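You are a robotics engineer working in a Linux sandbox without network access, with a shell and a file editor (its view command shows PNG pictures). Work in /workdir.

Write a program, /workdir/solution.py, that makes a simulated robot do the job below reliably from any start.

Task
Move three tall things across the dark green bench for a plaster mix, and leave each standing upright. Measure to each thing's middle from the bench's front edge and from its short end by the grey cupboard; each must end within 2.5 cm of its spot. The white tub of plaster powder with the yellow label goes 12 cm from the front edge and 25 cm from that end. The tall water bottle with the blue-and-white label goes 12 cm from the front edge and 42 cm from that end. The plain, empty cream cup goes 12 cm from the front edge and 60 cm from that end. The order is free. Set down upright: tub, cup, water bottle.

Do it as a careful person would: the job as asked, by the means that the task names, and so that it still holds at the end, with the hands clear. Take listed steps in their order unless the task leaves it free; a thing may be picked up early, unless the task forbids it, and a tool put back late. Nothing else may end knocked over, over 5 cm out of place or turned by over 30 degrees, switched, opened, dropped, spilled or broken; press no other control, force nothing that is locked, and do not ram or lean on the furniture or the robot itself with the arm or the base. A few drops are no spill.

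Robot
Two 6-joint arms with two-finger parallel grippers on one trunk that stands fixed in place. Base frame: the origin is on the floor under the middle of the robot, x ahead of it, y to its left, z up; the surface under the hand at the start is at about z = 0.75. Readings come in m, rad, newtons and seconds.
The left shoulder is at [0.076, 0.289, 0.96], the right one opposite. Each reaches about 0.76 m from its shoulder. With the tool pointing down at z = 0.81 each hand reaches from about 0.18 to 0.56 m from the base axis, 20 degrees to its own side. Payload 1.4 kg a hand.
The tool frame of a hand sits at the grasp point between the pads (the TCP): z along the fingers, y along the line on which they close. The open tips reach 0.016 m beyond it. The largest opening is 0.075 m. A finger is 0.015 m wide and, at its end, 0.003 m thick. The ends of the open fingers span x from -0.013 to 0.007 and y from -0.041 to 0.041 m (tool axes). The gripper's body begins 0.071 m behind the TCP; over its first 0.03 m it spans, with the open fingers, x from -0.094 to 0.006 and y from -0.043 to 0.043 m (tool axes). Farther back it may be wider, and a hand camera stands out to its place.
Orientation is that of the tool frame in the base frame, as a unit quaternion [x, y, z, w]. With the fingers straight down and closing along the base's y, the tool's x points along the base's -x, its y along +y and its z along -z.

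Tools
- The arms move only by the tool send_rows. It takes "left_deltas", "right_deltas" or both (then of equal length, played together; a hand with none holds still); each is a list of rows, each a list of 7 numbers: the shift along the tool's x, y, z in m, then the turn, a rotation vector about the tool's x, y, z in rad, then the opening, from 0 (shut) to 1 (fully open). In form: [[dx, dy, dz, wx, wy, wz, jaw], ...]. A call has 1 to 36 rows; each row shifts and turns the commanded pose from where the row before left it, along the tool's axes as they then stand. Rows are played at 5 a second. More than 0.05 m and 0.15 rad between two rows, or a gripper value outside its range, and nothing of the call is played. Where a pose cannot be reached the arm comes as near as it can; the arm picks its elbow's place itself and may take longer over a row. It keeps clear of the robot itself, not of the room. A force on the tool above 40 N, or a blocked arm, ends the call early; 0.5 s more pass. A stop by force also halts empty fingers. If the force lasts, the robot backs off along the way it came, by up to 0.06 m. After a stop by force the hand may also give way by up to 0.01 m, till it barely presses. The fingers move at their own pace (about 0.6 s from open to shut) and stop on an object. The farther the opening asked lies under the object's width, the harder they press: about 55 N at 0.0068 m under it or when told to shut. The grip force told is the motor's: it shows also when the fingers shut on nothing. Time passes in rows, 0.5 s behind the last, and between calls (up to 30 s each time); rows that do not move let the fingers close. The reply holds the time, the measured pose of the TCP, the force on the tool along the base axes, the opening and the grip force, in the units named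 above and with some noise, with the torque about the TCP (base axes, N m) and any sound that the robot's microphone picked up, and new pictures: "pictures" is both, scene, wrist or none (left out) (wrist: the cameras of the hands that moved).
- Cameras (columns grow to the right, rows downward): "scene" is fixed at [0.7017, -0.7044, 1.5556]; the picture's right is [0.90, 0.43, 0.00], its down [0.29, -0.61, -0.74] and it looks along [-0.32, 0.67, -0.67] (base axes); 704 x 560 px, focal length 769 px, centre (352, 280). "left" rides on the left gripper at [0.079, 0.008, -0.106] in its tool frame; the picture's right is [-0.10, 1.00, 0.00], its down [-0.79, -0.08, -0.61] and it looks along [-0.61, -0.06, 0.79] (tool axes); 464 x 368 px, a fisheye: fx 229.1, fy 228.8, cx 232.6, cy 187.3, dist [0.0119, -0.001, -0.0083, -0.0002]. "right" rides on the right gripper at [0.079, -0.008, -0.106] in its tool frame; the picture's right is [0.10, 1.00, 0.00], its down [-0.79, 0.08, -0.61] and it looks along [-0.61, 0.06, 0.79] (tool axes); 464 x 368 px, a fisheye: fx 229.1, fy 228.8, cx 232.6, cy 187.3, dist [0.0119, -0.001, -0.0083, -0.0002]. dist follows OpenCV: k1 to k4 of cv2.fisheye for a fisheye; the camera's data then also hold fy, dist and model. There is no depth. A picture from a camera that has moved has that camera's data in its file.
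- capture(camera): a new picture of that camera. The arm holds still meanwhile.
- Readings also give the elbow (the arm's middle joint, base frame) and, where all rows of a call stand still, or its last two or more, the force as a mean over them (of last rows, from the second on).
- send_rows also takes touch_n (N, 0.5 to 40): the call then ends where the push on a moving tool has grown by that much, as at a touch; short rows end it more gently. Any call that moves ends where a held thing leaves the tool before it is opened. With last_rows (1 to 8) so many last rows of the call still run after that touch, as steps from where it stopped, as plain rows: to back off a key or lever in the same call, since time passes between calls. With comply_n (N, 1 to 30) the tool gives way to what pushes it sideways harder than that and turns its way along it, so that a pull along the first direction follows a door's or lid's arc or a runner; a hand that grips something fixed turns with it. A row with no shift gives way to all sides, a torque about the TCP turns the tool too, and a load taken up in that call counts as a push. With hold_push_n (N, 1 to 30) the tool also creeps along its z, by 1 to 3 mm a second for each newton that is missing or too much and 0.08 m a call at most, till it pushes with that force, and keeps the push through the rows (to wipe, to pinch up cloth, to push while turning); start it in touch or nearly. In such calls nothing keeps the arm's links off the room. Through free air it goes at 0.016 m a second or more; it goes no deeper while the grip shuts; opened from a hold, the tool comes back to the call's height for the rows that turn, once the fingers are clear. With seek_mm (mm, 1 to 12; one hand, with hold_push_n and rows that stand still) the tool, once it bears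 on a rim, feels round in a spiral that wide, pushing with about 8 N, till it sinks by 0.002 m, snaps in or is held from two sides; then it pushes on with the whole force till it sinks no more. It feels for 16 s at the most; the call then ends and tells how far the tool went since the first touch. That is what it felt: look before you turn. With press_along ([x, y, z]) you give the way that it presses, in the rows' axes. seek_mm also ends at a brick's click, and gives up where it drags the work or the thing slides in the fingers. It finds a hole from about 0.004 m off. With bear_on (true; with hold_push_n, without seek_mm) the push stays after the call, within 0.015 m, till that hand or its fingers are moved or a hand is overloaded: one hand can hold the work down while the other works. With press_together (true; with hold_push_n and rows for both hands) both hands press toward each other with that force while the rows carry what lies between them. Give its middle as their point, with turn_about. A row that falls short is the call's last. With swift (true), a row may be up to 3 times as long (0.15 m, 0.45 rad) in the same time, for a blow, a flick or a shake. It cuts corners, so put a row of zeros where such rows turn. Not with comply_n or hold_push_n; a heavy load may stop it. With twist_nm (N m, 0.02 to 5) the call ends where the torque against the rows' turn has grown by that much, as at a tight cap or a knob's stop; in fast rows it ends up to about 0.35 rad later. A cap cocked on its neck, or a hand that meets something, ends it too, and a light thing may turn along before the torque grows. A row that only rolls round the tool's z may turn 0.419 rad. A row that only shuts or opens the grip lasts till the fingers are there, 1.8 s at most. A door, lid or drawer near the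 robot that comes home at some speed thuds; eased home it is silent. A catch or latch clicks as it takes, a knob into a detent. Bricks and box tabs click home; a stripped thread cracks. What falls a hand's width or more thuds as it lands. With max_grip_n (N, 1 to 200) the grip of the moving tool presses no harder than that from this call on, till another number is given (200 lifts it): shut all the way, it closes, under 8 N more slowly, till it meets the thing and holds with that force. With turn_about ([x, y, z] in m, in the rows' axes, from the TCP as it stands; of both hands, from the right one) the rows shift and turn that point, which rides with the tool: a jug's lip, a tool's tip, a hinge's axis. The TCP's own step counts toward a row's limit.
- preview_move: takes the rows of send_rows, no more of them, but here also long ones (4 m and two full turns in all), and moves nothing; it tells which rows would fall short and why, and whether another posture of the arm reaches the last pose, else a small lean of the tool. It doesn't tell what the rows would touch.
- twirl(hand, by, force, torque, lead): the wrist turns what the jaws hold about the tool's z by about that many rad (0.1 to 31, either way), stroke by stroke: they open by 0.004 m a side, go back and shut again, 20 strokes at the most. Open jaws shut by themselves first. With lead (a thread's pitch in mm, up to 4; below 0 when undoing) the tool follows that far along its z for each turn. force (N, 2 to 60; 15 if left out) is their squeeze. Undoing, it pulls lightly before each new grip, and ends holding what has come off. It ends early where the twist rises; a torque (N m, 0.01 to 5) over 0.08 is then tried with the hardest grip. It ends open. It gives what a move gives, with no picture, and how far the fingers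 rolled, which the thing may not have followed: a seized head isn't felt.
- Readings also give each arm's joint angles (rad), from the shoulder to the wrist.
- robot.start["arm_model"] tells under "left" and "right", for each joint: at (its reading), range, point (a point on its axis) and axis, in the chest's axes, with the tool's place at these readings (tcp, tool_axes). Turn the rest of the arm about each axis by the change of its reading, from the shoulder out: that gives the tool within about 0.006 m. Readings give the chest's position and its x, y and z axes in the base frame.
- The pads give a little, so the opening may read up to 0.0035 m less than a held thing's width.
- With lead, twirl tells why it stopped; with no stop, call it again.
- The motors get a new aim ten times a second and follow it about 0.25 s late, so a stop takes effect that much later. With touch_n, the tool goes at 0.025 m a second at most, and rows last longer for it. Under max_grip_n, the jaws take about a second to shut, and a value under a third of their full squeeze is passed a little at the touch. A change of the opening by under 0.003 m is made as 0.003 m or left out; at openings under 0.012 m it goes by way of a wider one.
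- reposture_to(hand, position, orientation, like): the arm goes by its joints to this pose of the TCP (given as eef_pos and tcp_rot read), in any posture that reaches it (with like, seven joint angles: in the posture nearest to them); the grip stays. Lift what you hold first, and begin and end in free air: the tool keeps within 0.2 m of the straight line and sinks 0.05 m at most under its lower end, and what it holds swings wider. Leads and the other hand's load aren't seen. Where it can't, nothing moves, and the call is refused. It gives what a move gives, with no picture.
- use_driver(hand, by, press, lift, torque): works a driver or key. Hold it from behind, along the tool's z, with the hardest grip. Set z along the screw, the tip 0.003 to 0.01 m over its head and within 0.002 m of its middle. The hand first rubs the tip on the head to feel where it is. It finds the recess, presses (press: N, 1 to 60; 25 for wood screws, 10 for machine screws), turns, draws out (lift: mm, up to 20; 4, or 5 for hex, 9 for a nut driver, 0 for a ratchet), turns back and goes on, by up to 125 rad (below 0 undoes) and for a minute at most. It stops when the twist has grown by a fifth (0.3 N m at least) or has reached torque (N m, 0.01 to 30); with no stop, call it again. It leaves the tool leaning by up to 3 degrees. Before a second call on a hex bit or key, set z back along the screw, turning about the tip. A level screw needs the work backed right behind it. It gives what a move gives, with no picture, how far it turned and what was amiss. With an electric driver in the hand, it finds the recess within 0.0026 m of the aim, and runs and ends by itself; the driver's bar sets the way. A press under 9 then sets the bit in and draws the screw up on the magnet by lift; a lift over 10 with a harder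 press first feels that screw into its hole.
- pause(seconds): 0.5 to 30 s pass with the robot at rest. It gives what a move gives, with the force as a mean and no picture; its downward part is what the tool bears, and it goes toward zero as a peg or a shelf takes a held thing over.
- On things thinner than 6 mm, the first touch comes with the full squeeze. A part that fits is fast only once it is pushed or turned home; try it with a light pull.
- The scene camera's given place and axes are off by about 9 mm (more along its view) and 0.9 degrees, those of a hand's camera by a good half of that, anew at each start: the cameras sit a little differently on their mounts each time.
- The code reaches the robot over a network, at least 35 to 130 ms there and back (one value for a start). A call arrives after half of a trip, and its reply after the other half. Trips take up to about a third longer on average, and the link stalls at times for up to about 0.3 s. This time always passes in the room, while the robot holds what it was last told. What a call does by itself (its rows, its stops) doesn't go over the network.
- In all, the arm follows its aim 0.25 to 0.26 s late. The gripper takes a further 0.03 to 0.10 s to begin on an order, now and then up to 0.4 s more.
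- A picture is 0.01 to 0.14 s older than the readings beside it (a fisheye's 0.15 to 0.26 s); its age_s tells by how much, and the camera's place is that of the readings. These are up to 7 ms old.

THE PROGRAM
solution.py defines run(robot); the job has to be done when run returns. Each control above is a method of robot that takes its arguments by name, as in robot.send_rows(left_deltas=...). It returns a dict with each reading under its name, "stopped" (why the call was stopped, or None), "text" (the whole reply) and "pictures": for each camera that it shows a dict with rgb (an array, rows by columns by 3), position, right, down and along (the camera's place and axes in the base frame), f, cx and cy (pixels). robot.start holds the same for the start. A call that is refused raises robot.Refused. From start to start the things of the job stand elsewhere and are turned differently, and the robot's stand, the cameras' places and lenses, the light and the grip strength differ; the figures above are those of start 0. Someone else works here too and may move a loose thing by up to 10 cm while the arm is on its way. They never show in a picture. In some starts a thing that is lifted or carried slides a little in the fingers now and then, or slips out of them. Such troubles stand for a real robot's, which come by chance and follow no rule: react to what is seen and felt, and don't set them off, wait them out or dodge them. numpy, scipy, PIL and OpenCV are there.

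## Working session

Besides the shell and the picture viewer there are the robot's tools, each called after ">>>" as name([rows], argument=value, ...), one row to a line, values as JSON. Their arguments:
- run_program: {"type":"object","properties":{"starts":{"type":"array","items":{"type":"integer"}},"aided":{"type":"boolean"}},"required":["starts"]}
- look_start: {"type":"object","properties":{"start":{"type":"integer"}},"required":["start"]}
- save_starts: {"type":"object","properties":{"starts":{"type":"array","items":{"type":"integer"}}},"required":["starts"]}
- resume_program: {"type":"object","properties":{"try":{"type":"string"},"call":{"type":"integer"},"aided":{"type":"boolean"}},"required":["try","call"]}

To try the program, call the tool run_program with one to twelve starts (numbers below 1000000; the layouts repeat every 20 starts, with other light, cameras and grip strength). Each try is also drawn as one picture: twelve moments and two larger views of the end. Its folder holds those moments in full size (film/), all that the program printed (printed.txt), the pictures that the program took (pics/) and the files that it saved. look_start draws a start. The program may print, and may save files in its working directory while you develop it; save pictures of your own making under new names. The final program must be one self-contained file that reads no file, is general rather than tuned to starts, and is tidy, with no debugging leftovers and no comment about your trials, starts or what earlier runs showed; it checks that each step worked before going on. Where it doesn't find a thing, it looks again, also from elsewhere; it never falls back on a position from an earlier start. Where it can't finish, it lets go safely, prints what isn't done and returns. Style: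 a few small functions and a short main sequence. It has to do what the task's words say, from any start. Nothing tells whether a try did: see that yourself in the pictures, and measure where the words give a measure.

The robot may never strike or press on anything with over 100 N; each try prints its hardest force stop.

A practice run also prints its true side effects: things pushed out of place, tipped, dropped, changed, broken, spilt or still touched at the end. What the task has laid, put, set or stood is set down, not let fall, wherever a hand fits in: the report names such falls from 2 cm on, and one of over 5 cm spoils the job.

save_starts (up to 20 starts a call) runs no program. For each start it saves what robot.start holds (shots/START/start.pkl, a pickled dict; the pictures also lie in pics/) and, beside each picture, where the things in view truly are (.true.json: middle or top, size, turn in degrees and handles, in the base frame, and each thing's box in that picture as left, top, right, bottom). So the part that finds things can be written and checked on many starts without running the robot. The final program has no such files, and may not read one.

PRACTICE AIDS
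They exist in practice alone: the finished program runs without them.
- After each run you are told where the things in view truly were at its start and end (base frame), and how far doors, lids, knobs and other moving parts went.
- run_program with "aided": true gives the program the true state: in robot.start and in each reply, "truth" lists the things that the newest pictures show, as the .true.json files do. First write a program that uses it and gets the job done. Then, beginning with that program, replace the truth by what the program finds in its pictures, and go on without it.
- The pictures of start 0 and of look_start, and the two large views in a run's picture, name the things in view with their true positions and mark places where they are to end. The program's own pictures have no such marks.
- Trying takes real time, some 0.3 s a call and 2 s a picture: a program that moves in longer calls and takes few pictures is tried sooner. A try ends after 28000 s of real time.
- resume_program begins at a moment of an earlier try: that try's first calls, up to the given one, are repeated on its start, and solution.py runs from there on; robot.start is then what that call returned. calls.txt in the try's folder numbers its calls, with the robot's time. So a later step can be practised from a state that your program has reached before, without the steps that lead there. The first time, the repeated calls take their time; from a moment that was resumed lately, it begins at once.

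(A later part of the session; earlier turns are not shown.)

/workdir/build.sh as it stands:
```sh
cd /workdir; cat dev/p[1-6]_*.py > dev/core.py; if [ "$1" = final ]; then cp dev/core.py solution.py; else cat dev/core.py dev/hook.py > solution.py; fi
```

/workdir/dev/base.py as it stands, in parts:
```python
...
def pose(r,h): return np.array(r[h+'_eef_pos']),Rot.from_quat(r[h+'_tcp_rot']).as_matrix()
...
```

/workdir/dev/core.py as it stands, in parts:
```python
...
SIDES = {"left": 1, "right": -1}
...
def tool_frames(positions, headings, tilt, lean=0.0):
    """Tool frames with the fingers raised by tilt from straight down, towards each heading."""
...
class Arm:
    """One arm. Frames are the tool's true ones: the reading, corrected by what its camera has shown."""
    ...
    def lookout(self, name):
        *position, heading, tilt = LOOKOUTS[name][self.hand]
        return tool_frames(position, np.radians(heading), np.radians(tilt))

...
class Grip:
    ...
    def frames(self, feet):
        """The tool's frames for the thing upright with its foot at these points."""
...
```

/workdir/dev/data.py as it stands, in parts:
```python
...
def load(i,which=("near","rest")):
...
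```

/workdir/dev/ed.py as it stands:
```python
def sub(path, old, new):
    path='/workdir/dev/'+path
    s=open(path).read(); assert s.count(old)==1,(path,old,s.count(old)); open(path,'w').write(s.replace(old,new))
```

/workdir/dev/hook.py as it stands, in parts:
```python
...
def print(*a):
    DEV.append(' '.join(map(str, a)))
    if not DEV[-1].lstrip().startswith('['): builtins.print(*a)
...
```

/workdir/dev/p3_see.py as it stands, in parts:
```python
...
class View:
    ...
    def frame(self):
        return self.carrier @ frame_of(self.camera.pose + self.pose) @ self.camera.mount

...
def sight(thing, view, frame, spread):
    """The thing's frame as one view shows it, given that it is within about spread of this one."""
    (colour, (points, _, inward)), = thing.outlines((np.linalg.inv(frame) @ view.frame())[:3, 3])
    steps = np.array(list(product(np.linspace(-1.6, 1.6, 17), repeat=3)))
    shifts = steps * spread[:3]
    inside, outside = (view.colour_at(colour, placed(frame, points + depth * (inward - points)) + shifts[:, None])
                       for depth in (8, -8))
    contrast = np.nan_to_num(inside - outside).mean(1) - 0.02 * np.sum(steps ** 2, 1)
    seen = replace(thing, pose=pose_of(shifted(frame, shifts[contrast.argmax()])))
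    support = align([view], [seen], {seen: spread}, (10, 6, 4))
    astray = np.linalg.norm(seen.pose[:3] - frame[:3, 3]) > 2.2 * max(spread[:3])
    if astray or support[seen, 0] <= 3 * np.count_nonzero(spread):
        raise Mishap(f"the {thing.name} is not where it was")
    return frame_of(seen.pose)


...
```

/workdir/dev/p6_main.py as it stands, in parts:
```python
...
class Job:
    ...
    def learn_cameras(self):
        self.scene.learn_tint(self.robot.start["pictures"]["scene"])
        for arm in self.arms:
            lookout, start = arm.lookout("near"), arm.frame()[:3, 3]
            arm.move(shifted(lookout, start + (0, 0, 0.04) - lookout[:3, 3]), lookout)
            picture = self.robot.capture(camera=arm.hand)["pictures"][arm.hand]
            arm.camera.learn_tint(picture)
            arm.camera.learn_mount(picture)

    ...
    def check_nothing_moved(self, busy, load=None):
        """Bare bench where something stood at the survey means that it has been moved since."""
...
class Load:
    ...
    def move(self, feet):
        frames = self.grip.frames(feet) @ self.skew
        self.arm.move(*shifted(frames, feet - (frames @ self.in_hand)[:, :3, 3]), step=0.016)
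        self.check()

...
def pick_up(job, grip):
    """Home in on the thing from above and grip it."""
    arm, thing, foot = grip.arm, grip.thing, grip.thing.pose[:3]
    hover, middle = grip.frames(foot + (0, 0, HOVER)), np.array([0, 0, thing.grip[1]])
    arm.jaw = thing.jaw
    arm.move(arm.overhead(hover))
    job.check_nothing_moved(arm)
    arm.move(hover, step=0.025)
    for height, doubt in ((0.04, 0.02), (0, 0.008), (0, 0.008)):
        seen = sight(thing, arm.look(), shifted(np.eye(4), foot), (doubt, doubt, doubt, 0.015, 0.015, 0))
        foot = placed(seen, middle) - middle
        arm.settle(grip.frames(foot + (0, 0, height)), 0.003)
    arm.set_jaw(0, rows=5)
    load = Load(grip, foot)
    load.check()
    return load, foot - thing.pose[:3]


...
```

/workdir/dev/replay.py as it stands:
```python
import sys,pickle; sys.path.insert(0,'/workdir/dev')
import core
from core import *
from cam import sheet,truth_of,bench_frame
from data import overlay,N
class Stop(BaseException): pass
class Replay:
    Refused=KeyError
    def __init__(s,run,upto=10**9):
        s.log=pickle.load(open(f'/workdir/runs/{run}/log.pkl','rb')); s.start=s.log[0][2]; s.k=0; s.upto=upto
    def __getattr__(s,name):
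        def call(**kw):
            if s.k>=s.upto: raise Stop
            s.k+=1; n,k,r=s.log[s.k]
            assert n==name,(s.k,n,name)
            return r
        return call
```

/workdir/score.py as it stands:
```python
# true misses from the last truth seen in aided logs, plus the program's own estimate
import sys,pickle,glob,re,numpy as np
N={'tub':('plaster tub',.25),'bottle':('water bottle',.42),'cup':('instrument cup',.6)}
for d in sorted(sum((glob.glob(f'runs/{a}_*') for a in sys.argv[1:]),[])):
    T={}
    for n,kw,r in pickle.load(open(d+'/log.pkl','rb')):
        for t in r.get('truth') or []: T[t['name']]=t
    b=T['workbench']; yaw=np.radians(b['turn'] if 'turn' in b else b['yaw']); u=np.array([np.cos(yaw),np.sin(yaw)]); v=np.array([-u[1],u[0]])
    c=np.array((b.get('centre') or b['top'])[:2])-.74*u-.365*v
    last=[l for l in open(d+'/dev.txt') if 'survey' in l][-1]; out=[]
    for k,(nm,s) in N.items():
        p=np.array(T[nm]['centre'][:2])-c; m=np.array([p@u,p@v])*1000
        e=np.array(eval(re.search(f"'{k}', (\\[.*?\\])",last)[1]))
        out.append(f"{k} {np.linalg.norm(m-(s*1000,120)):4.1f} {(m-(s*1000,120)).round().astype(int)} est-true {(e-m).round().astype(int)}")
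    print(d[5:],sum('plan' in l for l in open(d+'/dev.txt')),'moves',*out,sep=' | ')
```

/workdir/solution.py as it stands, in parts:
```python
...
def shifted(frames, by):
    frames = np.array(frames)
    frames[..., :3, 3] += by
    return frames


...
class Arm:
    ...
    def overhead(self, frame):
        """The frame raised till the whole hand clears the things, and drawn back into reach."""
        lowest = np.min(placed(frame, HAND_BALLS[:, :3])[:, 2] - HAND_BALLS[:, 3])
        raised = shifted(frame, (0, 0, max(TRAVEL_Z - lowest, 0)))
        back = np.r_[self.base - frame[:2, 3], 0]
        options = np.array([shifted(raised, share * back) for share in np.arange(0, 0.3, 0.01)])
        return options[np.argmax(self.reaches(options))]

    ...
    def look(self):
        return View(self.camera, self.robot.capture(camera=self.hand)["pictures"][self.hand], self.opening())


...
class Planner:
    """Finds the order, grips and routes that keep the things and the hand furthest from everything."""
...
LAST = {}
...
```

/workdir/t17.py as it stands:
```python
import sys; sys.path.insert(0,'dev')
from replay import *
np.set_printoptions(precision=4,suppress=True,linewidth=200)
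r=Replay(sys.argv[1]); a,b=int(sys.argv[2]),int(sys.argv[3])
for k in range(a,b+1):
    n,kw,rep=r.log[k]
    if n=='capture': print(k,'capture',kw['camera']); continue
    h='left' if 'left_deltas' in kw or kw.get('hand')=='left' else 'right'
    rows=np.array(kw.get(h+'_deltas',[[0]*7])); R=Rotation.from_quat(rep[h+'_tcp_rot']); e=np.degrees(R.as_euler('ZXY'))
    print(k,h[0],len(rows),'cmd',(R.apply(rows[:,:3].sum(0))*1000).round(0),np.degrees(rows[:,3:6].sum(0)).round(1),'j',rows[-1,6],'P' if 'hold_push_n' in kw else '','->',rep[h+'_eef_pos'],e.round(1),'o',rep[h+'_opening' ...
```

>>> run_program(starts=[4,6,7,9,10,13,15,16], aided=true)

```text
start 4: the program ran to its end; ended at 231 s after 161 calls; force stops 0; side effects: none; picture: runs/012_start4/film.png
truly, at the start (base frame, m): plaster tub middle [0.426, -0.168, 0.795], turned 3.0 degrees; workbench top [0.595, -0.34, 0.75], turned -90.0 degrees; instrument cup middle [0.311, -0.058, 0.798], turned -60.0 degrees; water bottle middle [0.565, -0.014, 0.856], turned -128.0 degrees; green mixing bowl middle [0.508, 0.11, 0.788], turned -90.0 degrees; kitchen scale tare button middle [0.472, 0.225, 0.769], slid to -0.0 (shut 0.0, open 0.002); lid middle [0.565, -0.014, 0.96], turned -128.0 degrees; kitchen scale middle [0.558, 0.28, 0.759], turned -90.0 degrees; articulator upper arm middle [0.629, 0.16, 0.804], turned to -0.0 degrees (shut 0.0, open 115.0); brass hinge articulator middle [0.643, 0.16, 0.785], turned -90.0 degrees; top bench drawer unit drawer middle [0.499, 0.1, 0.636], slid to 0.0 (shut 0.0, open 0.495); water beaker middle [0.668, 0.08, 0.798], turned -90.0 degrees
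truly, at the end (base frame, m): plaster tub middle [0.35, 0.145, 0.795], turned 49.0 degrees; workbench top [0.595, -0.34, 0.75], turned -90.0 degrees; instrument cup middle [0.351, -0.195, 0.798], turned -84.0 degrees; water bottle middle [0.349, -0.024, 0.856], turned -113.0 degrees; lid middle [0.349, -0.024, 0.96], turned -113.0 degrees; kitchen scale tare button middle [0.472, 0.225, 0.769], slid to -0.0 (shut 0.0, open 0.002); kitchen scale middle [0.558, 0.28, 0.759], turned -90.0 degrees; green mixing bowl middle [0.508, 0.11, 0.788], turned -90.0 degrees
truly, parts that move: kitchen scale tare button slides from 0 (shut) to 2 (open) mm: -0 at the start, -0 to -0 on the way, -0 at the end; articulator upper arm turns from 0 (shut) to 115 (open) degrees: -0 at the start, -0 to -0 on the way, -0 at the end; top bench drawer unit drawer slides from 0 (shut) to 495 (open) mm: 0 at the start, 0 to 0 on the way, 0 at the end; second bench drawer unit drawer slides from 0 (shut) to 495 (open) mm: 0 at the start, 0 to 0 on the way, 0 at the end
The tub stands 0.5 cm from its spot.
The bottle stands 0.4 cm from its spot.
The cup stands 0.5 cm from its spot.

start 6: the program ran to its end; ended at 226 s after 168 calls; force stops 0; side effects: none; picture: runs/012_start6/film.png
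truly, at the start (base frame, m): plaster tub middle [0.515, -0.1, 0.795], turned 146.0 degrees; workbench top [0.595, -0.34, 0.75], turned -90.0 degrees; instrument cup middle [0.412, 0.024, 0.798], turned -1.0 degrees; water bottle middle [0.715, -0.017, 0.856], turned -165.0 degrees; green mixing bowl middle [0.58, 0.153, 0.788], turned -90.0 degrees; lid middle [0.715, -0.017, 0.96], turned -165.0 degrees; kitchen scale middle [0.63, 0.323, 0.759], turned -90.0 degrees
truly, at the end (base frame, m): plaster tub middle [0.346, 0.148, 0.795], turned -172.0 degrees; workbench top [0.595, -0.34, 0.75], turned -90.0 degrees; instrument cup middle [0.346, -0.198, 0.798], turned -23.0 degrees; water bottle middle [0.353, -0.014, 0.856], turned -144.0 degrees; lid middle [0.353, -0.014, 0.96], turned -144.0 degrees; kitchen scale tare button middle [0.544, 0.268, 0.769], slid to -0.0 (shut 0.0, open 0.002)
truly, parts that move: articulator upper arm turns from 0 (shut) to 115 (open) degrees: -0 at the start, -0 to -0 on the way, -0 at the end; kitchen scale tare button slides from 0 (shut) to 2 (open) mm: -0 at the start, -0 to -0 on the way, -0 at the end; top bench drawer unit drawer slides from 0 (shut) to 495 (open) mm: 0 at the start, 0 to 0 on the way, 0 at the end; second bench drawer unit drawer slides from 0 (shut) to 495 (open) mm: 0 at the start, 0 to 0 on the way, 0 at the end
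The tub stands 0.3 cm from its spot.
The bottle stands 0.7 cm from its spot.
The cup stands 0.3 cm from its spot.

start 7: the program ran to its end; ended at 5 s after 3 calls; force stops 0; side effects: none; picture: runs/012_start7/film.png
truly, at the start (base frame, m): plaster tub middle [0.571, -0.212, 0.795], turned -97.0 degrees; workbench top [0.595, -0.39, 0.75], turned -90.0 degrees; instrument cup middle [0.513, -0.061, 0.798], turned -64.0 degrees; water bottle middle [0.72, -0.121, 0.856], turned 78.0 degrees; kitchen scale tare button middle [0.6, 0.175, 0.769], slid to -0.0 (shut 0.0, open 0.002); green mixing bowl middle [0.636, 0.06, 0.788], turned -90.0 degrees; top bench drawer unit drawer middle [0.499, 0.05, 0.636], slid to 0.0 (shut 0.0, open 0.495)
truly, at the end (base frame, m): plaster tub middle [0.571, -0.212, 0.795], turned -97.0 degrees; workbench top [0.595, -0.39, 0.75], turned -90.0 degrees; instrument cup middle [0.513, -0.061, 0.798], turned -64.0 degrees; water bottle middle [0.72, -0.121, 0.856], turned 78.0 degrees; kitchen scale tare button middle [0.6, 0.175, 0.769], slid to -0.0 (shut 0.0, open 0.002)
truly, parts that move: kitchen scale tare button slides from 0 (shut) to 2 (open) mm: -0 at the start, -0 to -0 on the way, -0 at the end; top bench drawer unit drawer slides from 0 (shut) to 495 (open) mm: 0 at the start, 0 to 0 on the way, 0 at the end
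Giving up: the right hand did not get where it was sent.
Not done: the tub is not known to stand on its spot.
Not done: the bottle is not known to stand on its spot.
Not done: the cup is not known to stand on its spot.

start 9: the program ran to its end; ended at 301 s after 205 calls; force stops 0; side effects: none; picture: runs/012_start9/film.png
truly, at the start (base frame, m): plaster tub middle [0.536, -0.193, 0.795], turned -32.0 degrees; workbench top [0.645, -0.34, 0.75], turned -90.0 degrees; instrument cup middle [0.374, 0.036, 0.798], turned -86.0 degrees; water bottle middle [0.69, -0.051, 0.856], turned -24.0 degrees; green mixing bowl middle [0.583, 0.11, 0.788], turned -90.0 degrees; kitchen scale tare button middle [0.547, 0.225, 0.769], slid to -0.0 (shut 0.0, open 0.002); lid middle [0.69, -0.051, 0.96], turned -24.0 degrees
truly, at the end (base frame, m): plaster tub middle [0.4, 0.136, 0.795], turned 8.0 degrees; workbench top [0.645, -0.34, 0.75], turned -90.0 degrees; instrument cup middle [0.396, -0.195, 0.798], turned -116.0 degrees; water bottle middle [0.402, -0.022, 0.856], turned -5.0 degrees; lid middle [0.402, -0.022, 0.96], turned -5.0 degrees; kitchen scale tare button middle [0.547, 0.225, 0.769], slid to -0.0 (shut 0.0, open 0.002)
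truly, parts that move: kitchen scale tare button slides from 0 (shut) to 2 (open) mm: -0 at the start, -0 to -0 on the way, -0 at the end; articulator upper arm turns from 0 (shut) to 115 (open) degrees: -0 at the start, -0 to -0 on the way, -0 at the end; top bench drawer unit drawer slides from 0 (shut) to 495 (open) mm: 0 at the start, 0 to 0 on the way, 0 at the end; second bench drawer unit drawer slides from 0 (shut) to 495 (open) mm: 0 at the start, 0 to 0 on the way, 0 at the end
Starting over: the cup has slid in the fingers.
The tub stands 1.4 cm from its spot.
The bottle stands 0.4 cm from its spot.
The cup stands 0.6 cm from its spot.

start 10: the program ran to its end; ended at 235 s after 184 calls; force stops 0; side effects: none; picture: runs/012_start10/film.png
truly, at the start (base frame, m): plaster tub middle [0.669, -0.255, 0.795], turned 71.0 degrees; workbench top [0.595, -0.34, 0.75], turned -90.0 degrees; instrument cup middle [0.455, -0.073, 0.798], turned -134.0 degrees; water bottle middle [0.669, -0.074, 0.856], turned -77.0 degrees; lid middle [0.669, -0.074, 0.96], turned -77.0 degrees; top bench drawer unit drawer middle [0.499, 0.1, 0.636], slid to 0.0 (shut 0.0, open 0.495); green mixing bowl middle [0.646, 0.11, 0.788], turned -90.0 degrees; kitchen scale tare button middle [0.61, 0.225, 0.769], slid to -0.0 (shut 0.0, open 0.002)
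truly, at the end (base frame, m): plaster tub middle [0.35, 0.142, 0.795], turned 132.0 degrees; workbench top [0.595, -0.34, 0.75], turned -90.0 degrees; instrument cup middle [0.346, -0.198, 0.798], turned -145.0 degrees; water bottle middle [0.352, -0.021, 0.856], turned -54.0 degrees; lid middle [0.352, -0.021, 0.96], turned -54.0 degrees
truly, parts that move: top bench drawer unit drawer slides from 0 (shut) to 495 (open) mm: 0 at the start, 0 to 0 on the way, 0 at the end; kitchen scale tare button slides from 0 (shut) to 2 (open) mm: -0 at the start, -0 to -0 on the way, -0 at the end; articulator upper arm turns from 0 (shut) to 115 (open) degrees: -0 at the start, -0 to -0 on the way, -0 at the end; second bench drawer unit drawer slides from 0 (shut) to 495 (open) mm: 0 at the start, 0 to 0 on the way, 0 at the end
The tub stands 0.8 cm from its spot.
The bottle stands 0.4 cm from its spot.
The cup stands 0.4 cm from its spot.

start 13: the program ran to its end; ended at 244 s after 178 calls; force stops 0; side effects: none; picture: runs/012_start13/film.png
truly, at the start (base frame, m): plaster tub middle [0.651, -0.248, 0.795], turned -82.0 degrees; workbench top [0.595, -0.39, 0.75], turned -90.0 degrees; instrument cup middle [0.424, -0.123, 0.798], turned -180.0 degrees; water bottle middle [0.725, -0.076, 0.856], turned -145.0 degrees; green mixing bowl middle [0.614, 0.06, 0.788], turned -90.0 degrees; kitchen scale tare button middle [0.578, 0.175, 0.769], slid to -0.0 (shut 0.0, open 0.002); top bench drawer unit drawer middle [0.499, 0.05, 0.636], slid to 0.0 (shut 0.0, open 0.495); lid middle [0.725, -0.076, 0.96], turned -145.0 degrees
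truly, at the end (base frame, m): plaster tub middle [0.348, 0.105, 0.795], turned -24.0 degrees; workbench top [0.595, -0.39, 0.75], turned -90.0 degrees; instrument cup middle [0.348, -0.247, 0.798], turned 163.0 degrees; water bottle middle [0.354, -0.063, 0.856], turned -125.0 degrees; lid middle [0.354, -0.063, 0.96], turned -125.0 degrees
truly, parts that move: kitchen scale tare button slides from 0 (shut) to 2 (open) mm: -0 at the start, -0 to -0 on the way, -0 at the end; top bench drawer unit drawer slides from 0 (shut) to 495 (open) mm: 0 at the start, 0 to 0 on the way, 0 at the end; articulator upper arm turns from 0 (shut) to 115 (open) degrees: -0 at the start, -0 to -0 on the way, -0 at the end; second bench drawer unit drawer slides from 0 (shut) to 495 (open) mm: 0 at the start, 0 to 0 on the way, 0 at the end
The tub stands 0.4 cm from its spot.
The bottle stands 0.8 cm from its spot.
The cup stands 0.1 cm from its spot.

start 15: the program ran to its end; ended at 230 s after 180 calls; force stops 0; side effects: none; picture: runs/012_start15/film.png
truly, at the start (base frame, m): plaster tub middle [0.589, -0.172, 0.795], turned 77.0 degrees; workbench top [0.595, -0.34, 0.75], turned -90.0 degrees; instrument cup middle [0.465, 0.032, 0.798], turned 104.0 degrees; water bottle middle [0.66, -0.002, 0.856], turned -71.0 degrees; green mixing bowl middle [0.58, 0.165, 0.788], turned -90.0 degrees; kitchen scale tare button middle [0.544, 0.28, 0.769], slid to -0.0 (shut 0.0, open 0.002); lid middle [0.66, -0.002, 0.96], turned -71.0 degrees; articulator upper arm middle [0.701, 0.215, 0.804], turned to -0.0 degrees (shut 0.0, open 115.0); kitchen scale middle [0.63, 0.335, 0.759], turned -90.0 degrees
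truly, at the end (base frame, m): plaster tub middle [0.356, 0.148, 0.795], turned 118.0 degrees; workbench top [0.595, -0.34, 0.75], turned -90.0 degrees; instrument cup middle [0.346, -0.199, 0.798], turned 86.0 degrees; water bottle middle [0.359, -0.016, 0.856], turned -53.0 degrees; lid middle [0.359, -0.016, 0.96], turned -53.0 degrees; kitchen scale tare button middle [0.544, 0.28, 0.769], slid to -0.0 (shut 0.0, open 0.002)
truly, parts that move: kitchen scale tare button slides from 0 (shut) to 2 (open) mm: -0 at the start, -0 to -0 on the way, -0 at the end; articulator upper arm turns from 0 (shut) to 115 (open) degrees: -0 at the start, -0 to -0 on the way, -0 at the end; top bench drawer unit drawer slides from 0 (shut) to 495 (open) mm: 0 at the start, 0 to 0 on the way, 0 at the end; second bench drawer unit drawer slides from 0 (shut) to 495 (open) mm: 0 at the start, 0 to 0 on the way, 0 at the end
The tub stands 0.9 cm from its spot.
The bottle stands 1.2 cm from its spot.
The cup stands 0.2 cm from its spot.

start 16: the program ran to its end; ended at 269 s after 200 calls; force stops 0; side effects: none; picture: runs/012_start16/film.png
truly, at the start (base frame, m): plaster tub middle [0.494, -0.166, 0.795], turned 20.0 degrees; workbench top [0.595, -0.39, 0.75], turned -90.0 degrees; instrument cup middle [0.379, -0.034, 0.798], turned 143.0 degrees; water bottle middle [0.722, -0.107, 0.856], turned 50.0 degrees; green mixing bowl middle [0.58, 0.095, 0.788], turned -90.0 degrees; kitchen scale tare button middle [0.544, 0.21, 0.769], slid to -0.0 (shut 0.0, open 0.002); kitchen scale middle [0.63, 0.265, 0.759], turned -90.0 degrees; articulator upper arm middle [0.701, 0.145, 0.804], turned to -0.0 degrees (shut 0.0, open 115.0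); brass hinge articulator middle [0.715, 0.145, 0.785], turned -90.0 degrees; lid middle [0.722, -0.107, 0.96], turned 50.0 degrees
truly, at the end (base frame, m): plaster tub middle [0.347, 0.095, 0.795], turned 60.0 degrees; workbench top [0.595, -0.39, 0.75], turned -90.0 degrees; instrument cup middle [0.347, -0.248, 0.798], turned 120.0 degrees; water bottle middle [0.354, -0.066, 0.856], turned 74.0 degrees; lid middle [0.354, -0.066, 0.96], turned 74.0 degrees; kitchen scale tare button middle [0.544, 0.21, 0.769], slid to -0.0 (shut 0.0, open 0.002)
truly, parts that move: kitchen scale tare button slides from 0 (shut) to 2 (open) mm: -0 at the start, -0 to -0 on the way, -0 at the end; articulator upper arm turns from 0 (shut) to 115 (open) degrees: -0 at the start, -0 to -0 on the way, -0 at the end; top bench drawer unit drawer slides from 0 (shut) to 495 (open) mm: 0 at the start, 0 to 0 on the way, 0 at the end; second bench drawer unit drawer slides from 0 (shut) to 495 (open) mm: 0 at the start, 0 to 0 on the way, 0 at the end
Starting over: the cup is not where it was.
The tub stands 0.5 cm from its spot.
The bottle stands 0.7 cm from its spot.
The cup stands 0.2 cm from its spot.
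```

```bash
cd /workdir; python score.py 012 2>&1 | tail -9; cat runs/012_start7/dev.txt; python t17.py 012_start7 1 3; python - <<'E'
import sys,pickle,glob; sys.path.insert(0,'dev')
from replay import *
l=Replay('012_start7').log; print(l[3][2]['text'][:900])
np.set_printoptions(precision=3,suppress=True,linewidth=200)
for i in range(20):
    s=pickle.load(open(f'shots/{i}/start.pkl','rb'))
    print(i,*[(np.array(s[h+'_eef_pos']),np.degrees(Rotation.from_quat(s[h+'_tcp_rot']).as_euler('ZXY')).round()) for h in('left','right')],np.array(s['right_joint angles'])[1:5],np.array(s['left_joint angles'])[1:5])
E
```

```text
012_start15 | 3 | moves | tub  6.3 [2 6] est-true [0 2] | bottle  9.8 [-4  9] est-true [0 2] | cup  4.1 [-1 -4] est-true [1 2]
012_start16 | 4 | moves | tub  5.8 [ 5 -3] est-true [0 2] | bottle  5.7 [-4  4] est-true [0 2] | cup  3.6 [-2 -3] est-true [1 2]
012_start4 | 3 | moves | tub  5.0 [5 0] est-true [0 1] | bottle  4.1 [ 4 -1] est-true [0 1] | cup  5.1 [-5  1] est-true [0 1]
012_start6 | 3 | moves | tub  4.5 [ 2 -4] est-true [0 1] | bottle  6.7 [-6  3] est-true [0 1] | cup  4.5 [-2 -4] est-true [0 1]
Traceback (most recent call last):
  File "/workdir/score.py", line 10, in <module>
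    last=[l for l in open(d+'/dev.txt') if 'survey' in l][-1]; out=[]
         ~~~~~~~~~~~~~~~~~~~~~~~~~~~~~~~~~~~~~~~~~~~~~~~~^^^^
IndexError: list index out of range
   [3] !! None ['right hand out of reach, approached as far as the arm can: row 3 (row 3: joint 4 at its end (1 is at the shoulder); short by 0.004 m and 0.035 rad)']
Giving up: the right hand did not get where it was sent.
Not done: the tub is not known to stand on its spot.
Not done: the bottle is not known to stand on its spot.
Not done: the cup is not known to stand on its spot.
1 l 14 cmd [ 30. 226.  27.] [  3.3 -13.6  24.7] j 1.0  -> [0.3006, 0.3, 1.0415] [-24.6   0.4 165.7] o 0.0751 F [0.4, 0.6, 0.4] 3.4 
2 capture left
3 r 17 cmd [139. 249. -12.] [ -4.4 -13.5 -29.9] j 1.0  -> [0.2272, -0.5012, 1.0397] [ 12.9   0.6 174. ] o 0.0751 F [3.3, -2.1, 1.5] 4.8 
time_s: 4.8
left_eef_pos: [0.3006, 0.3, 1.0414]
left_tcp_rot: [0.212, 0.969, -0.023, 0.122]
left_ft_force: [-0.1, 0.7, 0.6]
left_torque: [0.02, -0.02, 0.05]
left_opening: 0.0751
left_grasp_force: 0.0
left_joint angles: [0.007, -0.15, 0.0, 1.702, 1.358, 1.475, -0.412]
left_elbow: [0.0408, 0.3001, 1.2209]
right_eef_pos: [0.2272, -0.5012, 1.0397]
right_tcp_rot: [-0.112, 0.992, 0.011, 0.051]
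right_ft_force: [3.3, -2.1, 1.5]
right_torque: [-0.04, 0.04, -0.05]
right_opening: 0.0751
right_grasp_force: 0.0
right_joint angles: [-0.794, 0.03, 0.0, 1.543, 1.524, 1.478, -1.018]
right_elbow: [0.079, -0.32, 1.2241]
right hand out of reach, approached as far as the arm can: row 3 (row 3: joint 4 at its end (1 is at the shoulder); short by 0.004 m and 0.035 rad)
right joints allow a turn about the tool's z of: [3.316, -1.047]
chest position: [-0.0, -0.0001, 0.9602]
chest axes: [[1.0, 0.0, 0.0], [0.0, 1.
0 (array([0.324, 0.089, 0.968]), array([ -0.,   0., 179.])) (array([ 0.258, -0.475,  0.967]), array([ -0.,  -0., 180.])) [0.098 0.    1.775 1.264] [0.384 0.    1.412 1.339]
1 (array([0.32 , 0.089, 0.969]), array([ -0.,  -0., 180.])) (array([ 0.247, -0.48 ,  1.017]), array([  -0.,   -0., -180.])) [0.086 0.    1.592 1.461] [0.375 0.    1.422 1.34 ]
2 (array([0.299, 0.146, 1.028]), array([   0.,   -1., -180.])) (array([ 0.302, -0.14 ,  0.991]), array([  0.,   0., 180.])) [0.211 0.    1.548 1.379] [0.208 0.    1.405 1.525]
3 (array([0.308, 0.13 , 0.989]), array([ -0.,  -0., 180.])) (array([ 0.256, -0.473,  0.965]), array([ -0.,  -1., 180.])) [0.087 0.    1.794 1.255] [0.248 0.    1.51  1.381]
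4 (array([0.313, 0.114, 0.969]), array([ -0.,  -1., 180.])) (array([ 0.287, -0.169,  1.004]), array([  0.,   0., 180.])) [0.108 0.    1.616 1.412] [0.293 0.    1.532 1.307]
5 (array([0.271, 0.029, 0.968]), array([  -0.,    1., -180.])) (array([ 0.293, -0.263,  0.968]), array([  -0.,    0., -180.])) [0.031 0.    1.845 1.267] [0.398 0.    1.396 1.358]
6 (array([0.319, 0.096, 0.969]), array([ -0.,  -1., 180.])) (array([ 0.304, -0.135,  0.968]), array([   0.,    0., -180.])) [0.229 0.    1.62  1.293] [0.353 0.    1.452 1.328]
7 (array([0.263, 0.076, 1.014]), array([ -0.,   0., 180.])) (array([ 0.225, -0.501,  1.027]), array([ -0.,  -1., 180.])) [0.073 0.    1.562 1.494] [0.244 0.    1.415 1.48 ]
8 (array([0.273, 0.018, 0.969]), array([ -0.,   0., 180.])) (array([ 0.352, -0.33 ,  0.968]), array([  0.,   0., 180.])) [0.246 0.    1.595 1.297] [0.426 0.    1.351 1.363]
9 (array([0.26 , 0.082, 0.995]), array([ -0.,  -0., 180.])) (array([ 0.278, -0.185,  1.028]), array([  -0.,    1., -180.])) [0.063 0.    1.567 1.508] [0.208 0.    1.536 1.395]
10 (array([0.268, 0.057, 0.968]), array([ -0.,   0., 180.])) (array([ 0.318, -0.233,  0.968]), array([  0.,   0., 180.])) [0.138 0.    1.724 1.274] [0.293 0.    1.532 1.309]
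11 (array([0.321, 0.1  , 0.968]), array([  0.,   0., 180.])) (array([ 0.342, -0.198,  0.968]), array([  0.,   0., 180.])) [0.26  0.    1.576 1.3  ] [0.354 0.    1.454 1.332]
12 (array([0.313, 0.114, 0.969]), array([ -0.,  -0., 180.])) (array([ 0.308, -0.127,  1.   ]), array([  0.,   1., 180.])) [0.255 0.    1.456 1.422] [0.297 0.    1.527 1.312]
13 (array([0.272, 0.022, 0.969]), array([ -0.,   0., 180.])) (array([ 0.311, -0.241,  1.013]), array([   0.,    0., -180.])) [0.117 0.    1.569 1.456] [0.408 0.    1.374 1.354]
14 (array([0.268, 0.057, 0.969]), array([ -0.,  -0., 180.])) (array([ 0.332, -0.214,  0.968]), array([ -0.,   0., 180.])) [0.206 0.    1.644 1.286] [0.293 0.    1.532 1.309]
15 (array([0.307, 0.126, 0.967]), array([  -0.,   -0., -180.])) (array([ 0.345, -0.193,  0.968]), array([ -0.,   0., 180.])) [0.278 0.    1.557 1.304] [0.258 0.    1.581 1.306]
16 (array([0.323, 0.089, 0.968]), array([  0.,   0., 180.])) (array([ 0.28 , -0.182,  1.026]), array([ -0.,   0., 180.])) [0.075 0.    1.564 1.499] [0.391 0.    1.405 1.349]
17 (array([0.266, 0.069, 0.968]), array([ -0.,   0., 180.])) (array([ 0.338, -0.202,  0.968]), array([   0.,    0., -180.])) [0.246 0.    1.595 1.299] [0.26  0.    1.578 1.302]
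18 (array([0.273, 0.03 , 0.969]), array([ -0.,  -0., 179.])) (array([ 0.201, -0.521,  0.968]), array([  -0.,   -0., -180.])) [0.059 0.    1.813 1.265] [0.38  0.    1.414 1.339]
19 (array([0.322, 0.095, 0.968]), array([  0.,   0., 180.])) (array([ 0.233, -0.496,  0.988]), array([  -0.,   -0., -180.])) [0.075 0.    1.716 1.351] [0.368 0.    1.433 1.337]
```

```bash
cd /workdir; cat > t21.py <<'E'
import sys,pickle; sys.path.insert(0,'dev')
from replay import *
from scipy.spatial.transform import Slerp
def j4(base,frames):
    fingers = frames[..., :3, 2]
    wrist = (frames @ (-0.044, 0, -0.1663, 1))[..., :3] - (*base, 0.96)
    out = np.hypot(wrist[..., 0], wrist[..., 1])
    pitch = np.arctan2(-fingers[..., 2], np.sum(fingers[..., :2] * wrist[..., :2], -1) / out)
    ahead, up = out - 0.02 - 0.074 * np.cos(pitch), wrist[..., 2] + 0.074 * np.sin(pitch)
    span = np.hypot(ahead, up)
    bend = np.arccos(np.clip((0.2522 ** 2 + span ** 2 - 0.264 ** 2) / (2 * 0.2522 * span), -1, 1))
    return pitch + np.arctan2(up, ahead) - bend - 0.24
def line(a,b):
    t=np.linspace(0,1,15); f=np.tile(np.eye(4),(15,1,1)); f[:,:3,:3]=Slerp([0,1],Rotation.from_matrix([a[:3,:3],b[:3,:3]]))(t).as_matrix(); f[:,:3,3]=np.linspace(a[:3,3],b[:3,3],15); return f
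for i in range(20):
    s=pickle.load(open(f'shots/{i}/start.pkl','rb')); R=type('R',(),{'start':s}); o=[]
    for h in SIDES:
        a=Arm(R,h); f=a.frame(); L=a.lookout('near')
        d=np.arctan2(*(f[:2,3]-a.base)[::-1]); w=tool_frames(f[:3,3]+(0,0,.03),d,np.radians(20))
        o+=[h,j4(a.base,f).round(2),'direct',j4(a.base,line(f,L)).max().round(2),'radial',max(j4(a.base,line(f,w)).max(),j4(a.base,line(w,L)).max()).round(2),'end',j4(a.base,L).round(2)]
    print(i,*o)
E
python t21.py
```

```text
0 left 1.34 direct 1.36 radial 1.36 end 1.36 right 1.26 direct 1.34 radial 1.34 end 1.34
1 left 1.34 direct 1.36 radial 1.36 end 1.36 right 1.46 direct 1.46 radial 1.46 end 1.34
2 left 1.53 direct 1.53 radial 1.53 end 1.36 right 1.38 direct 1.38 radial 1.38 end 1.34
3 left 1.38 direct 1.38 radial 1.38 end 1.36 right 1.25 direct 1.34 radial 1.34 end 1.34
4 left 1.31 direct 1.36 radial 1.36 end 1.36 right 1.41 direct 1.41 radial 1.41 end 1.34
5 left 1.36 direct 1.36 radial 1.36 end 1.36 right 1.27 direct 1.34 radial 1.34 end 1.34
6 left 1.33 direct 1.36 radial 1.36 end 1.36 right 1.29 direct 1.34 radial 1.34 end 1.34
7 left 1.48 direct 1.48 radial 1.48 end 1.36 right 1.49 direct 1.49 radial 1.49 end 1.34
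8 left 1.36 direct 1.36 radial 1.36 end 1.36 right 1.3 direct 1.34 radial 1.34 end 1.34
9 left 1.39 direct 1.39 radial 1.39 end 1.36 right 1.51 direct 1.51 radial 1.51 end 1.34
10 left 1.31 direct 1.36 radial 1.36 end 1.36 right 1.27 direct 1.34 radial 1.34 end 1.34
11 left 1.33 direct 1.36 radial 1.36 end 1.36 right 1.3 direct 1.34 radial 1.34 end 1.34
12 left 1.31 direct 1.36 radial 1.36 end 1.36 right 1.42 direct 1.42 radial 1.42 end 1.34
13 left 1.36 direct 1.36 radial 1.36 end 1.36 right 1.46 direct 1.46 radial 1.46 end 1.34
14 left 1.31 direct 1.36 radial 1.36 end 1.36 right 1.29 direct 1.34 radial 1.34 end 1.34
15 left 1.3 direct 1.36 radial 1.36 end 1.36 right 1.3 direct 1.34 radial 1.34 end 1.34
16 left 1.35 direct 1.36 radial 1.36 end 1.36 right 1.5 direct 1.5 radial 1.5 end 1.34
17 left 1.3 direct 1.36 radial 1.36 end 1.36 right 1.3 direct 1.34 radial 1.34 end 1.34
18 left 1.34 direct 1.36 radial 1.36 end 1.36 right 1.27 direct 1.36 radial 1.34 end 1.34
19 left 1.34 direct 1.36 radial 1.36 end 1.36 right 1.35 direct 1.38 radial 1.35 end 1.34
```

```bash
cd /workdir; cat > t22.py <<'E'
import sys,pickle,glob,numpy as np
for d in sorted(sum((glob.glob(f'runs/{a}*') for a in sys.argv[1:]),[])):
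    T={}; log=pickle.load(open(d+'/log.pkl','rb')); held=False
    for k,(n,kw,r) in enumerate(log):
        if n=='send_rows':
            h='left' if 'left_deltas' in kw else 'right'; held=kw[h+'_deltas'][-1][6]==0; last=r
        for t in r.get('truth') or []:
            if 'centre' not in t or t['name'] in('lid','bagged cast'): continue
            p=np.array(t['centre'])
            if t['name'] in T and np.linalg.norm(p-T[t['name']][1])>.012 and not held and not any(l[0]=='send_rows' and list(l[1].values())[0][-1][6]==0 for l in log[T[t['name']][0]-1:k] if l[0]=='send_rows'):
                print(d[5:],t['name'],'calls',T[t['name']][0],'->',k,T[t['name']][1],p,'tcp',last[h+'_eef_pos'])
            T[t['name']]=k,p
E
python t22.py 006 008 011 012; python t17.py 012_start16 18 24; python t17.py 008_start3 18 24
```

```text
008_start3 instrument cup calls 20 -> 21 [ 0.471 -0.004  0.798] [0.531 0.07  0.798] tcp [0.448, 0.0234, 0.8842]
012_start16 instrument cup calls 20 -> 21 [ 0.379 -0.034  0.798] [ 0.339 -0.104  0.798] tcp [0.3626, -0.0093, 0.9029]
18 r 11 cmd [  38.  272. -102.] [ -6.4  21.9 -15.3] j 0.55  -> [0.3549, -0.0161, 1.0179] [ 41.1  -2.7 159.7] o 0.041 F [-2.7, -4.4, -2.2] 40.1 
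19 capture scene
20 capture left
21 r 7 cmd [   6.    4. -119.] [ 0.5  0.1 -0.1] j 0.55  -> [0.3626, -0.0093, 0.9029] [ 40.9  -2.8 159.4] o 0.041 F [-0.1, 0.1, 1.0] 42.2 
22 capture right
23 r 4 cmd [0. 0. 0.] [0. 0. 0.] j 0.55  -> [0.3625, -0.0093, 0.9028] [ 40.9  -2.8 159.5] o 0.041 F [1.0, -0.2, 1.7] 43.7 
24 r 7 cmd [ 1.  1. 70.] [ 0.  0. -0.] j 0.55  -> [0.3617, -0.0096, 0.9607] [ 41.1  -2.9 160.8] o 0.041 F [0.7, 0.4, -2.4] 45.7 
18 r 12 cmd [ 106.  291. -104.] [ -6.1  22.  -10.2] j 0.55  -> [0.4186, -0.0034, 1.0189] [ 36.6  -0.3 158.9] o 0.041 F [-4.0, -2.5, -2.8] 36.0 
19 capture scene
20 capture left
21 r 8 cmd [  32.   26. -139.] [ 0.6  0.6 -0.1] j 0.55  -> [0.448, 0.0234, 0.8842] [ 36.6  -0.5 159.3] o 0.041 F [0.2, 0.0, 1.3] 38.3 
22 capture right
23 r 6 cmd [ 0.  0. 50.] [0. 0. 0.] j 0.55  -> [0.4479, 0.0225, 0.9317] [ 36.6  -0.7 159.5] o 0.041 F [-6.7, -5.4, -1.9] 40.2 
24 r 5 cmd [-25. -21.  87.] [-0.2 -0.2  0. ] j 0.55  -> [0.4242, 0.0016, 1.0087] [ 36.7  -0.6 160.5] o 0.041 F [-1.2, -1.0, -1.6] 41.7 
```

```bash
cd /workdir; PYTHONPATH=dev python - <<'E'
from ed import sub
sub('p6_main.py','''lookout, start = arm.lookout("near"), arm.frame()[:3, 3]
            arm.move(shifted(lookout, start + (0, 0, 0.04) - lookout[:3, 3]), lookout)''','''arm.move(arm.lookout("near"))''')
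sub('p3_see.py','''    astray = np.linalg.norm(seen.pose[:3] - frame[:3, 3]) > 2.2 * max(spread[:3])
''','''    astray = np.any(abs(seen.pose[:3] - frame[:3, 3]) > 2 * np.array(spread[:3]) + 0.001)
''')
sub('p6_main.py','''    arm.move(arm.overhead(hover))
    job.check_nothing_moved(arm)
    arm.move(hover, step=0.025)
    for height, doubt in ((0.04, 0.02), (0, 0.008), (0, 0.008)):
        seen = sight(thing, arm.look(), shifted(np.eye(4), foot), (doubt, doubt, doubt, 0.015, 0.015, 0))
''','''    for frame in (arm.overhead(hover), hover):
        arm.move(frame, step=0.03)
        job.check_nothing_moved(arm)
    for height, doubt in ((0.05, 0.013), (0, 0.007), (0, 0.007)):
        seen = sight(thing, arm.look(), shifted(np.eye(4), foot), (doubt, doubt, 1.4 * doubt, 0.015, 0.015, 0))
''')
E
cat > dev/first.py <<'E'
_nm = Planner.next_move
def nm(self, todo):
    if not LAST.get('first'):
        LAST['first'] = 1
        return _nm(self, [t for t in todo if t.name == FIRST])
    return _nm(self, todo)
Planner.next_move = nm
MAX_MOVES = 2
E
sh build.sh; (echo "FIRST='bottle'"; cat dev/first.py) >> solution.py; python -c "import solution"; sed -i 's/^    last=\[l for l in open(d+.\/dev.txt.) if .survey. in l\]\[-1\]; out=\[\]/    last=([None]+[l for l in open(d+"\/dev.txt") if "survey" in l])[-1]; out=[]\n    if last is None: continue/' score.py; python score.py 012
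```

```text
012_start10 | 3 | moves | tub  8.0 [8 0] est-true [0 2] | bottle  2.2 [1 2] est-true [0 2] | cup  4.5 [-2 -4] est-true [0 1]
012_start13 | 3 | moves | tub  5.4 [-5 -2] est-true [1 2] | bottle  8.1 [-7  4] est-true [2 2] | cup  3.6 [-3 -2] est-true [3 1]
012_start15 | 3 | moves | tub  6.3 [2 6] est-true [0 2] | bottle  9.8 [-4  9] est-true [0 2] | cup  4.1 [-1 -4] est-true [1 2]
012_start16 | 4 | moves | tub  5.8 [ 5 -3] est-true [0 2] | bottle  5.7 [-4  4] est-true [0 2] | cup  3.6 [-2 -3] est-true [1 2]
012_start4 | 3 | moves | tub  5.0 [5 0] est-true [0 1] | bottle  4.1 [ 4 -1] est-true [0 1] | cup  5.1 [-5  1] est-true [0 1]
012_start6 | 3 | moves | tub  4.5 [ 2 -4] est-true [0 1] | bottle  6.7 [-6  3] est-true [0 1] | cup  4.5 [-2 -4] est-true [0 1]
012_start9 | 4 | moves | tub 14.0 [14  0] est-true [0 1] | bottle  2.8 [2 2] est-true [1 1] | cup  6.4 [-5 -4] est-true [0 1]
```

>>> run_program(starts=[0,9,12,3,16], aided=true)

```text
start 0: the program ran to its end; ended at 147 s after 102 calls; force stops 0; side effects: none; picture: runs/013_start0/film.png
truly, at the start (base frame, m): plaster tub middle [0.532, -0.231, 0.795], turned -90.0 degrees; workbench top [0.595, -0.29, 0.75], turned -90.0 degrees; instrument cup middle [0.314, 0.052, 0.798], turned 36.0 degrees; water bottle middle [0.675, -0.009, 0.856], turned 168.0 degrees; green mixing bowl middle [0.53, 0.16, 0.788], turned -90.0 degrees; kitchen scale tare button middle [0.494, 0.275, 0.769], slid to -0.0 (shut 0.0, open 0.002); lid middle [0.675, -0.009, 0.96], turned 168.0 degrees; top bench drawer unit drawer middle [0.499, 0.15, 0.636], slid to 0.0 (shut 0.0, open 0.495); articulator upper arm middle [0.651, 0.21, 0.804], turned to -0.0 degrees (shut 0.0, open 115.0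); kitchen scale middle [0.58, 0.33, 0.759], turned -90.0 degrees; brass hinge articulator middle [0.665, 0.21, 0.785], turned -90.0 degrees; water beaker middle [0.69, 0.13, 0.798], turned -90.0 degrees; yellow note middle [0.692, -0.532, 1.027], turned -90.0 degrees
truly, at the end (base frame, m): plaster tub middle [0.532, -0.231, 0.795], turned -90.0 degrees; workbench top [0.595, -0.29, 0.75], turned -90.0 degrees; instrument cup middle [0.348, -0.151, 0.798], turned 12.0 degrees; water bottle middle [0.675, -0.009, 0.856], turned 168.0 degrees; kitchen scale tare button middle [0.494, 0.275, 0.769], slid to -0.0 (shut 0.0, open 0.002); kitchen scale middle [0.58, 0.33, 0.759], turned -90.0 degrees; green mixing bowl middle [0.53, 0.16, 0.788], turned -90.0 degrees
truly, parts that move: kitchen scale tare button slides from 0 (shut) to 2 (open) mm: -0 at the start, -0 to -0 on the way, -0 at the end; top bench drawer unit drawer slides from 0 (shut) to 495 (open) mm: 0 at the start, 0 to 0 on the way, 0 at the end; articulator upper arm turns from 0 (shut) to 115 (open) degrees: -0 at the start, -0 to -0 on the way, -0 at the end; second bench drawer unit drawer slides from 0 (shut) to 495 (open) mm: 0 at the start, 0 to 0 on the way, 0 at the end
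Starting over: the cup has slid in the fingers.
Not done: the tub is not known to stand on its spot.
Not done: the bottle is not known to stand on its spot.
The cup stands 0.2 cm from its spot.

start 9: the program ran to its end; ended at 176 s after 135 calls; force stops 0; side effects: none; picture: runs/013_start9/film.png
truly, at the start (base frame, m): plaster tub middle [0.536, -0.193, 0.795], turned -32.0 degrees; workbench top [0.645, -0.34, 0.75], turned -90.0 degrees; instrument cup middle [0.374, 0.036, 0.798], turned -86.0 degrees; water bottle middle [0.69, -0.051, 0.856], turned -24.0 degrees; green mixing bowl middle [0.583, 0.11, 0.788], turned -90.0 degrees; kitchen scale tare button middle [0.547, 0.225, 0.769], slid to -0.0 (shut 0.0, open 0.002); lid middle [0.69, -0.051, 0.96], turned -24.0 degrees
truly, at the end (base frame, m): plaster tub middle [0.536, -0.193, 0.795], turned -32.0 degrees; workbench top [0.645, -0.34, 0.75], turned -90.0 degrees; instrument cup middle [0.374, 0.036, 0.798], turned -86.0 degrees; water bottle middle [0.629, -0.05, 0.856], turned -22.0 degrees; kitchen scale tare button middle [0.547, 0.225, 0.769], slid to -0.0 (shut 0.0, open 0.002); lid middle [0.629, -0.05, 0.96], turned -22.0 degrees
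truly, parts that move: kitchen scale tare button slides from 0 (shut) to 2 (open) mm: -0 at the start, -0 to -0 on the way, -0 at the end; articulator upper arm turns from 0 (shut) to 115 (open) degrees: -0 at the start, -0 to -0 on the way, -0 at the end; top bench drawer unit drawer slides from 0 (shut) to 495 (open) mm: 0 at the start, 0 to 0 on the way, 0 at the end
Not done: the tub is not known to stand on its spot.
Not done: the bottle is not known to stand on its spot.
Not done: the cup is not known to stand on its spot.

start 12: the program ran to its end; ended at 146 s after 110 calls; force stops 0; side effects: none; picture: runs/013_start12/film.png
truly, at the start (base frame, m): plaster tub middle [0.506, -0.321, 0.795], turned -140.0 degrees; workbench top [0.392, -0.308, 0.75], turned -135.0 degrees; instrument cup middle [0.532, 0.073, 0.798], turned -34.0 degrees; water bottle middle [0.674, -0.129, 0.856], turned -100.0 degrees; lid middle [0.674, -0.129, 0.96], turned -100.0 degrees; black phone middle [0.412, -0.454, 0.829], turned -91.0 degrees; yellow note middle [0.29, -0.547, 1.027], turned -135.0 degrees
truly, at the end (base frame, m): plaster tub middle [0.506, -0.321, 0.795], turned -140.0 degrees; workbench top [0.392, -0.308, 0.75], turned -135.0 degrees; instrument cup middle [0.535, 0.082, 0.798], turned -51.0 degrees; water bottle middle [0.451, 0.088, 0.856], turned -69.0 degrees; white plastic dish middle [0.312, -0.544, 1.067], turned -135.0 degrees; yellow note middle [0.29, -0.547, 1.027], turned -135.0 degrees; black phone middle [0.412, -0.454, 0.829], turned -91.0 degrees; blue job tray middle [0.431, -0.587, 1.074], turned -133.0 degrees; lid middle [0.451, 0.088, 0.96], turned -69.0 degrees; beige note middle [0.209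, -0.629, 1.012], turned -135.0 degrees; grey phone stand middle [0.33, -0.53, 0.766], turned -141.0 degrees; cream note middle [0.147, -0.681, 1.012], turned -135.0 degrees; pair of casts in bite middle [0.431, -0.552, 0.78], turned -59.0 degrees; bagged cast middle [0.301, -0.619, 0.796], turned 15.0 degrees; bagged cast middle [0.512, -0.57, 0.845], turned -133.0 degrees; pink wax wad middle [0.383, -0.582, 0.76], turned -150.0 degrees
truly, parts that move: articulator upper arm turns from 0 (shut) to 115 (open) degrees: -0 at the start, -0 to -0 on the way, -0 at the end; kitchen scale tare button slides from 0 (shut) to 2 (open) mm: -0 at the start, -0 to -0 on the way, -0 at the end; top bench drawer unit drawer slides from 0 (shut) to 495 (open) mm: 0 at the start, 0 to 0 on the way, 0 at the end; second bench drawer unit drawer slides from 0 (shut) to 495 (open) mm: 0 at the start, 0 to 0 on the way, 0 at the end; third bench drawer unit drawer slides from 0 (shut) to 495 (open) mm: 0 at the start, 0 to 0 on the way, 0 at the end
Starting over: the cup is not where it was.
Not done: the tub is not known to stand on its spot.
The bottle stands 0.8 cm from its spot.
Not done: the cup is not known to stand on its spot.

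start 3: the program ran to its end; ended at 117 s after 90 calls; force stops 0; side effects: none; picture: runs/013_start3/film.png
truly, at the start (base frame, m): plaster tub middle [0.564, -0.181, 0.795], turned -116.0 degrees; workbench top [0.595, -0.29, 0.75], turned -90.0 degrees; instrument cup middle [0.471, -0.004, 0.798], turned 137.0 degrees; water bottle middle [0.663, -0.024, 0.856], turned 9.0 degrees; green mixing bowl middle [0.632, 0.16, 0.788], turned -90.0 degrees; kitchen scale tare button middle [0.596, 0.275, 0.769], slid to -0.0 (shut 0.0, open 0.002); lid middle [0.663, -0.024, 0.96], turned 9.0 degrees; top bench drawer unit drawer middle [0.499, 0.15, 0.636], slid to 0.0 (shut 0.0, open 0.495); yellow note middle [0.692, -0.532, 1.027], turned -90.0 degrees
truly, at the end (base frame, m): plaster tub middle [0.564, -0.181, 0.795], turned -116.0 degrees; workbench top [0.595, -0.29, 0.75], turned -90.0 degrees; instrument cup middle [0.471, -0.004, 0.798], turned 137.0 degrees; water bottle middle [0.352, 0.036, 0.856], turned -5.0 degrees; lid middle [0.352, 0.036, 0.96], turned -5.0 degrees; kitchen scale tare button middle [0.596, 0.275, 0.769], slid to -0.0 (shut 0.0, open 0.002)
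truly, parts that move: kitchen scale tare button slides from 0 (shut) to 2 (open) mm: -0 at the start, -0 to -0 on the way, -0 at the end; top bench drawer unit drawer slides from 0 (shut) to 495 (open) mm: 0 at the start, 0 to 0 on the way, 0 at the end; articulator upper arm turns from 0 (shut) to 115 (open) degrees: -0 at the start, -0 to -0 on the way, -0 at the end
Starting over: something on the bench seems to have been moved.
Not done: the tub is not known to stand on its spot.
The bottle stands 0.6 cm from its spot.
Not done: the cup is not known to stand on its spot.

start 16: the program ran to its end; ended at 145 s after 113 calls; force stops 0; side effects: none; picture: runs/013_start16/film.png
truly, at the start (base frame, m): plaster tub middle [0.494, -0.166, 0.795], turned 20.0 degrees; workbench top [0.595, -0.39, 0.75], turned -90.0 degrees; instrument cup middle [0.379, -0.034, 0.798], turned 143.0 degrees; water bottle middle [0.722, -0.107, 0.856], turned 50.0 degrees; green mixing bowl middle [0.58, 0.095, 0.788], turned -90.0 degrees; kitchen scale tare button middle [0.544, 0.21, 0.769], slid to -0.0 (shut 0.0, open 0.002); kitchen scale middle [0.63, 0.265, 0.759], turned -90.0 degrees; articulator upper arm middle [0.701, 0.145, 0.804], turned to -0.0 degrees (shut 0.0, open 115.0); brass hinge articulator middle [0.715, 0.145, 0.785], turned -90.0 degrees; lid middle [0.722, -0.107, 0.96], turned 50.0 degrees
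truly, at the end (base frame, m): plaster tub middle [0.494, -0.166, 0.795], turned 20.0 degrees; workbench top [0.595, -0.39, 0.75], turned -90.0 degrees; instrument cup middle [0.348, -0.248, 0.798], turned 114.0 degrees; water bottle middle [0.722, -0.107, 0.856], turned 50.0 degrees; kitchen scale tare button middle [0.544, 0.21, 0.769], slid to -0.0 (shut 0.0, open 0.002)
truly, parts that move: kitchen scale tare button slides from 0 (shut) to 2 (open) mm: -0 at the start, -0 to -0 on the way, -0 at the end; articulator upper arm turns from 0 (shut) to 115 (open) degrees: -0 at the start, -0 to -0 on the way, -0 at the end; top bench drawer unit drawer slides from 0 (shut) to 495 (open) mm: 0 at the start, 0 to 0 on the way, 0 at the end; second bench drawer unit drawer slides from 0 (shut) to 495 (open) mm: 0 at the start, 0 to 0 on the way, 0 at the end
Not done: the tub is not known to stand on its spot.
Not done: the bottle is not known to stand on its spot.
The cup stands 0.2 cm from its spot.
```

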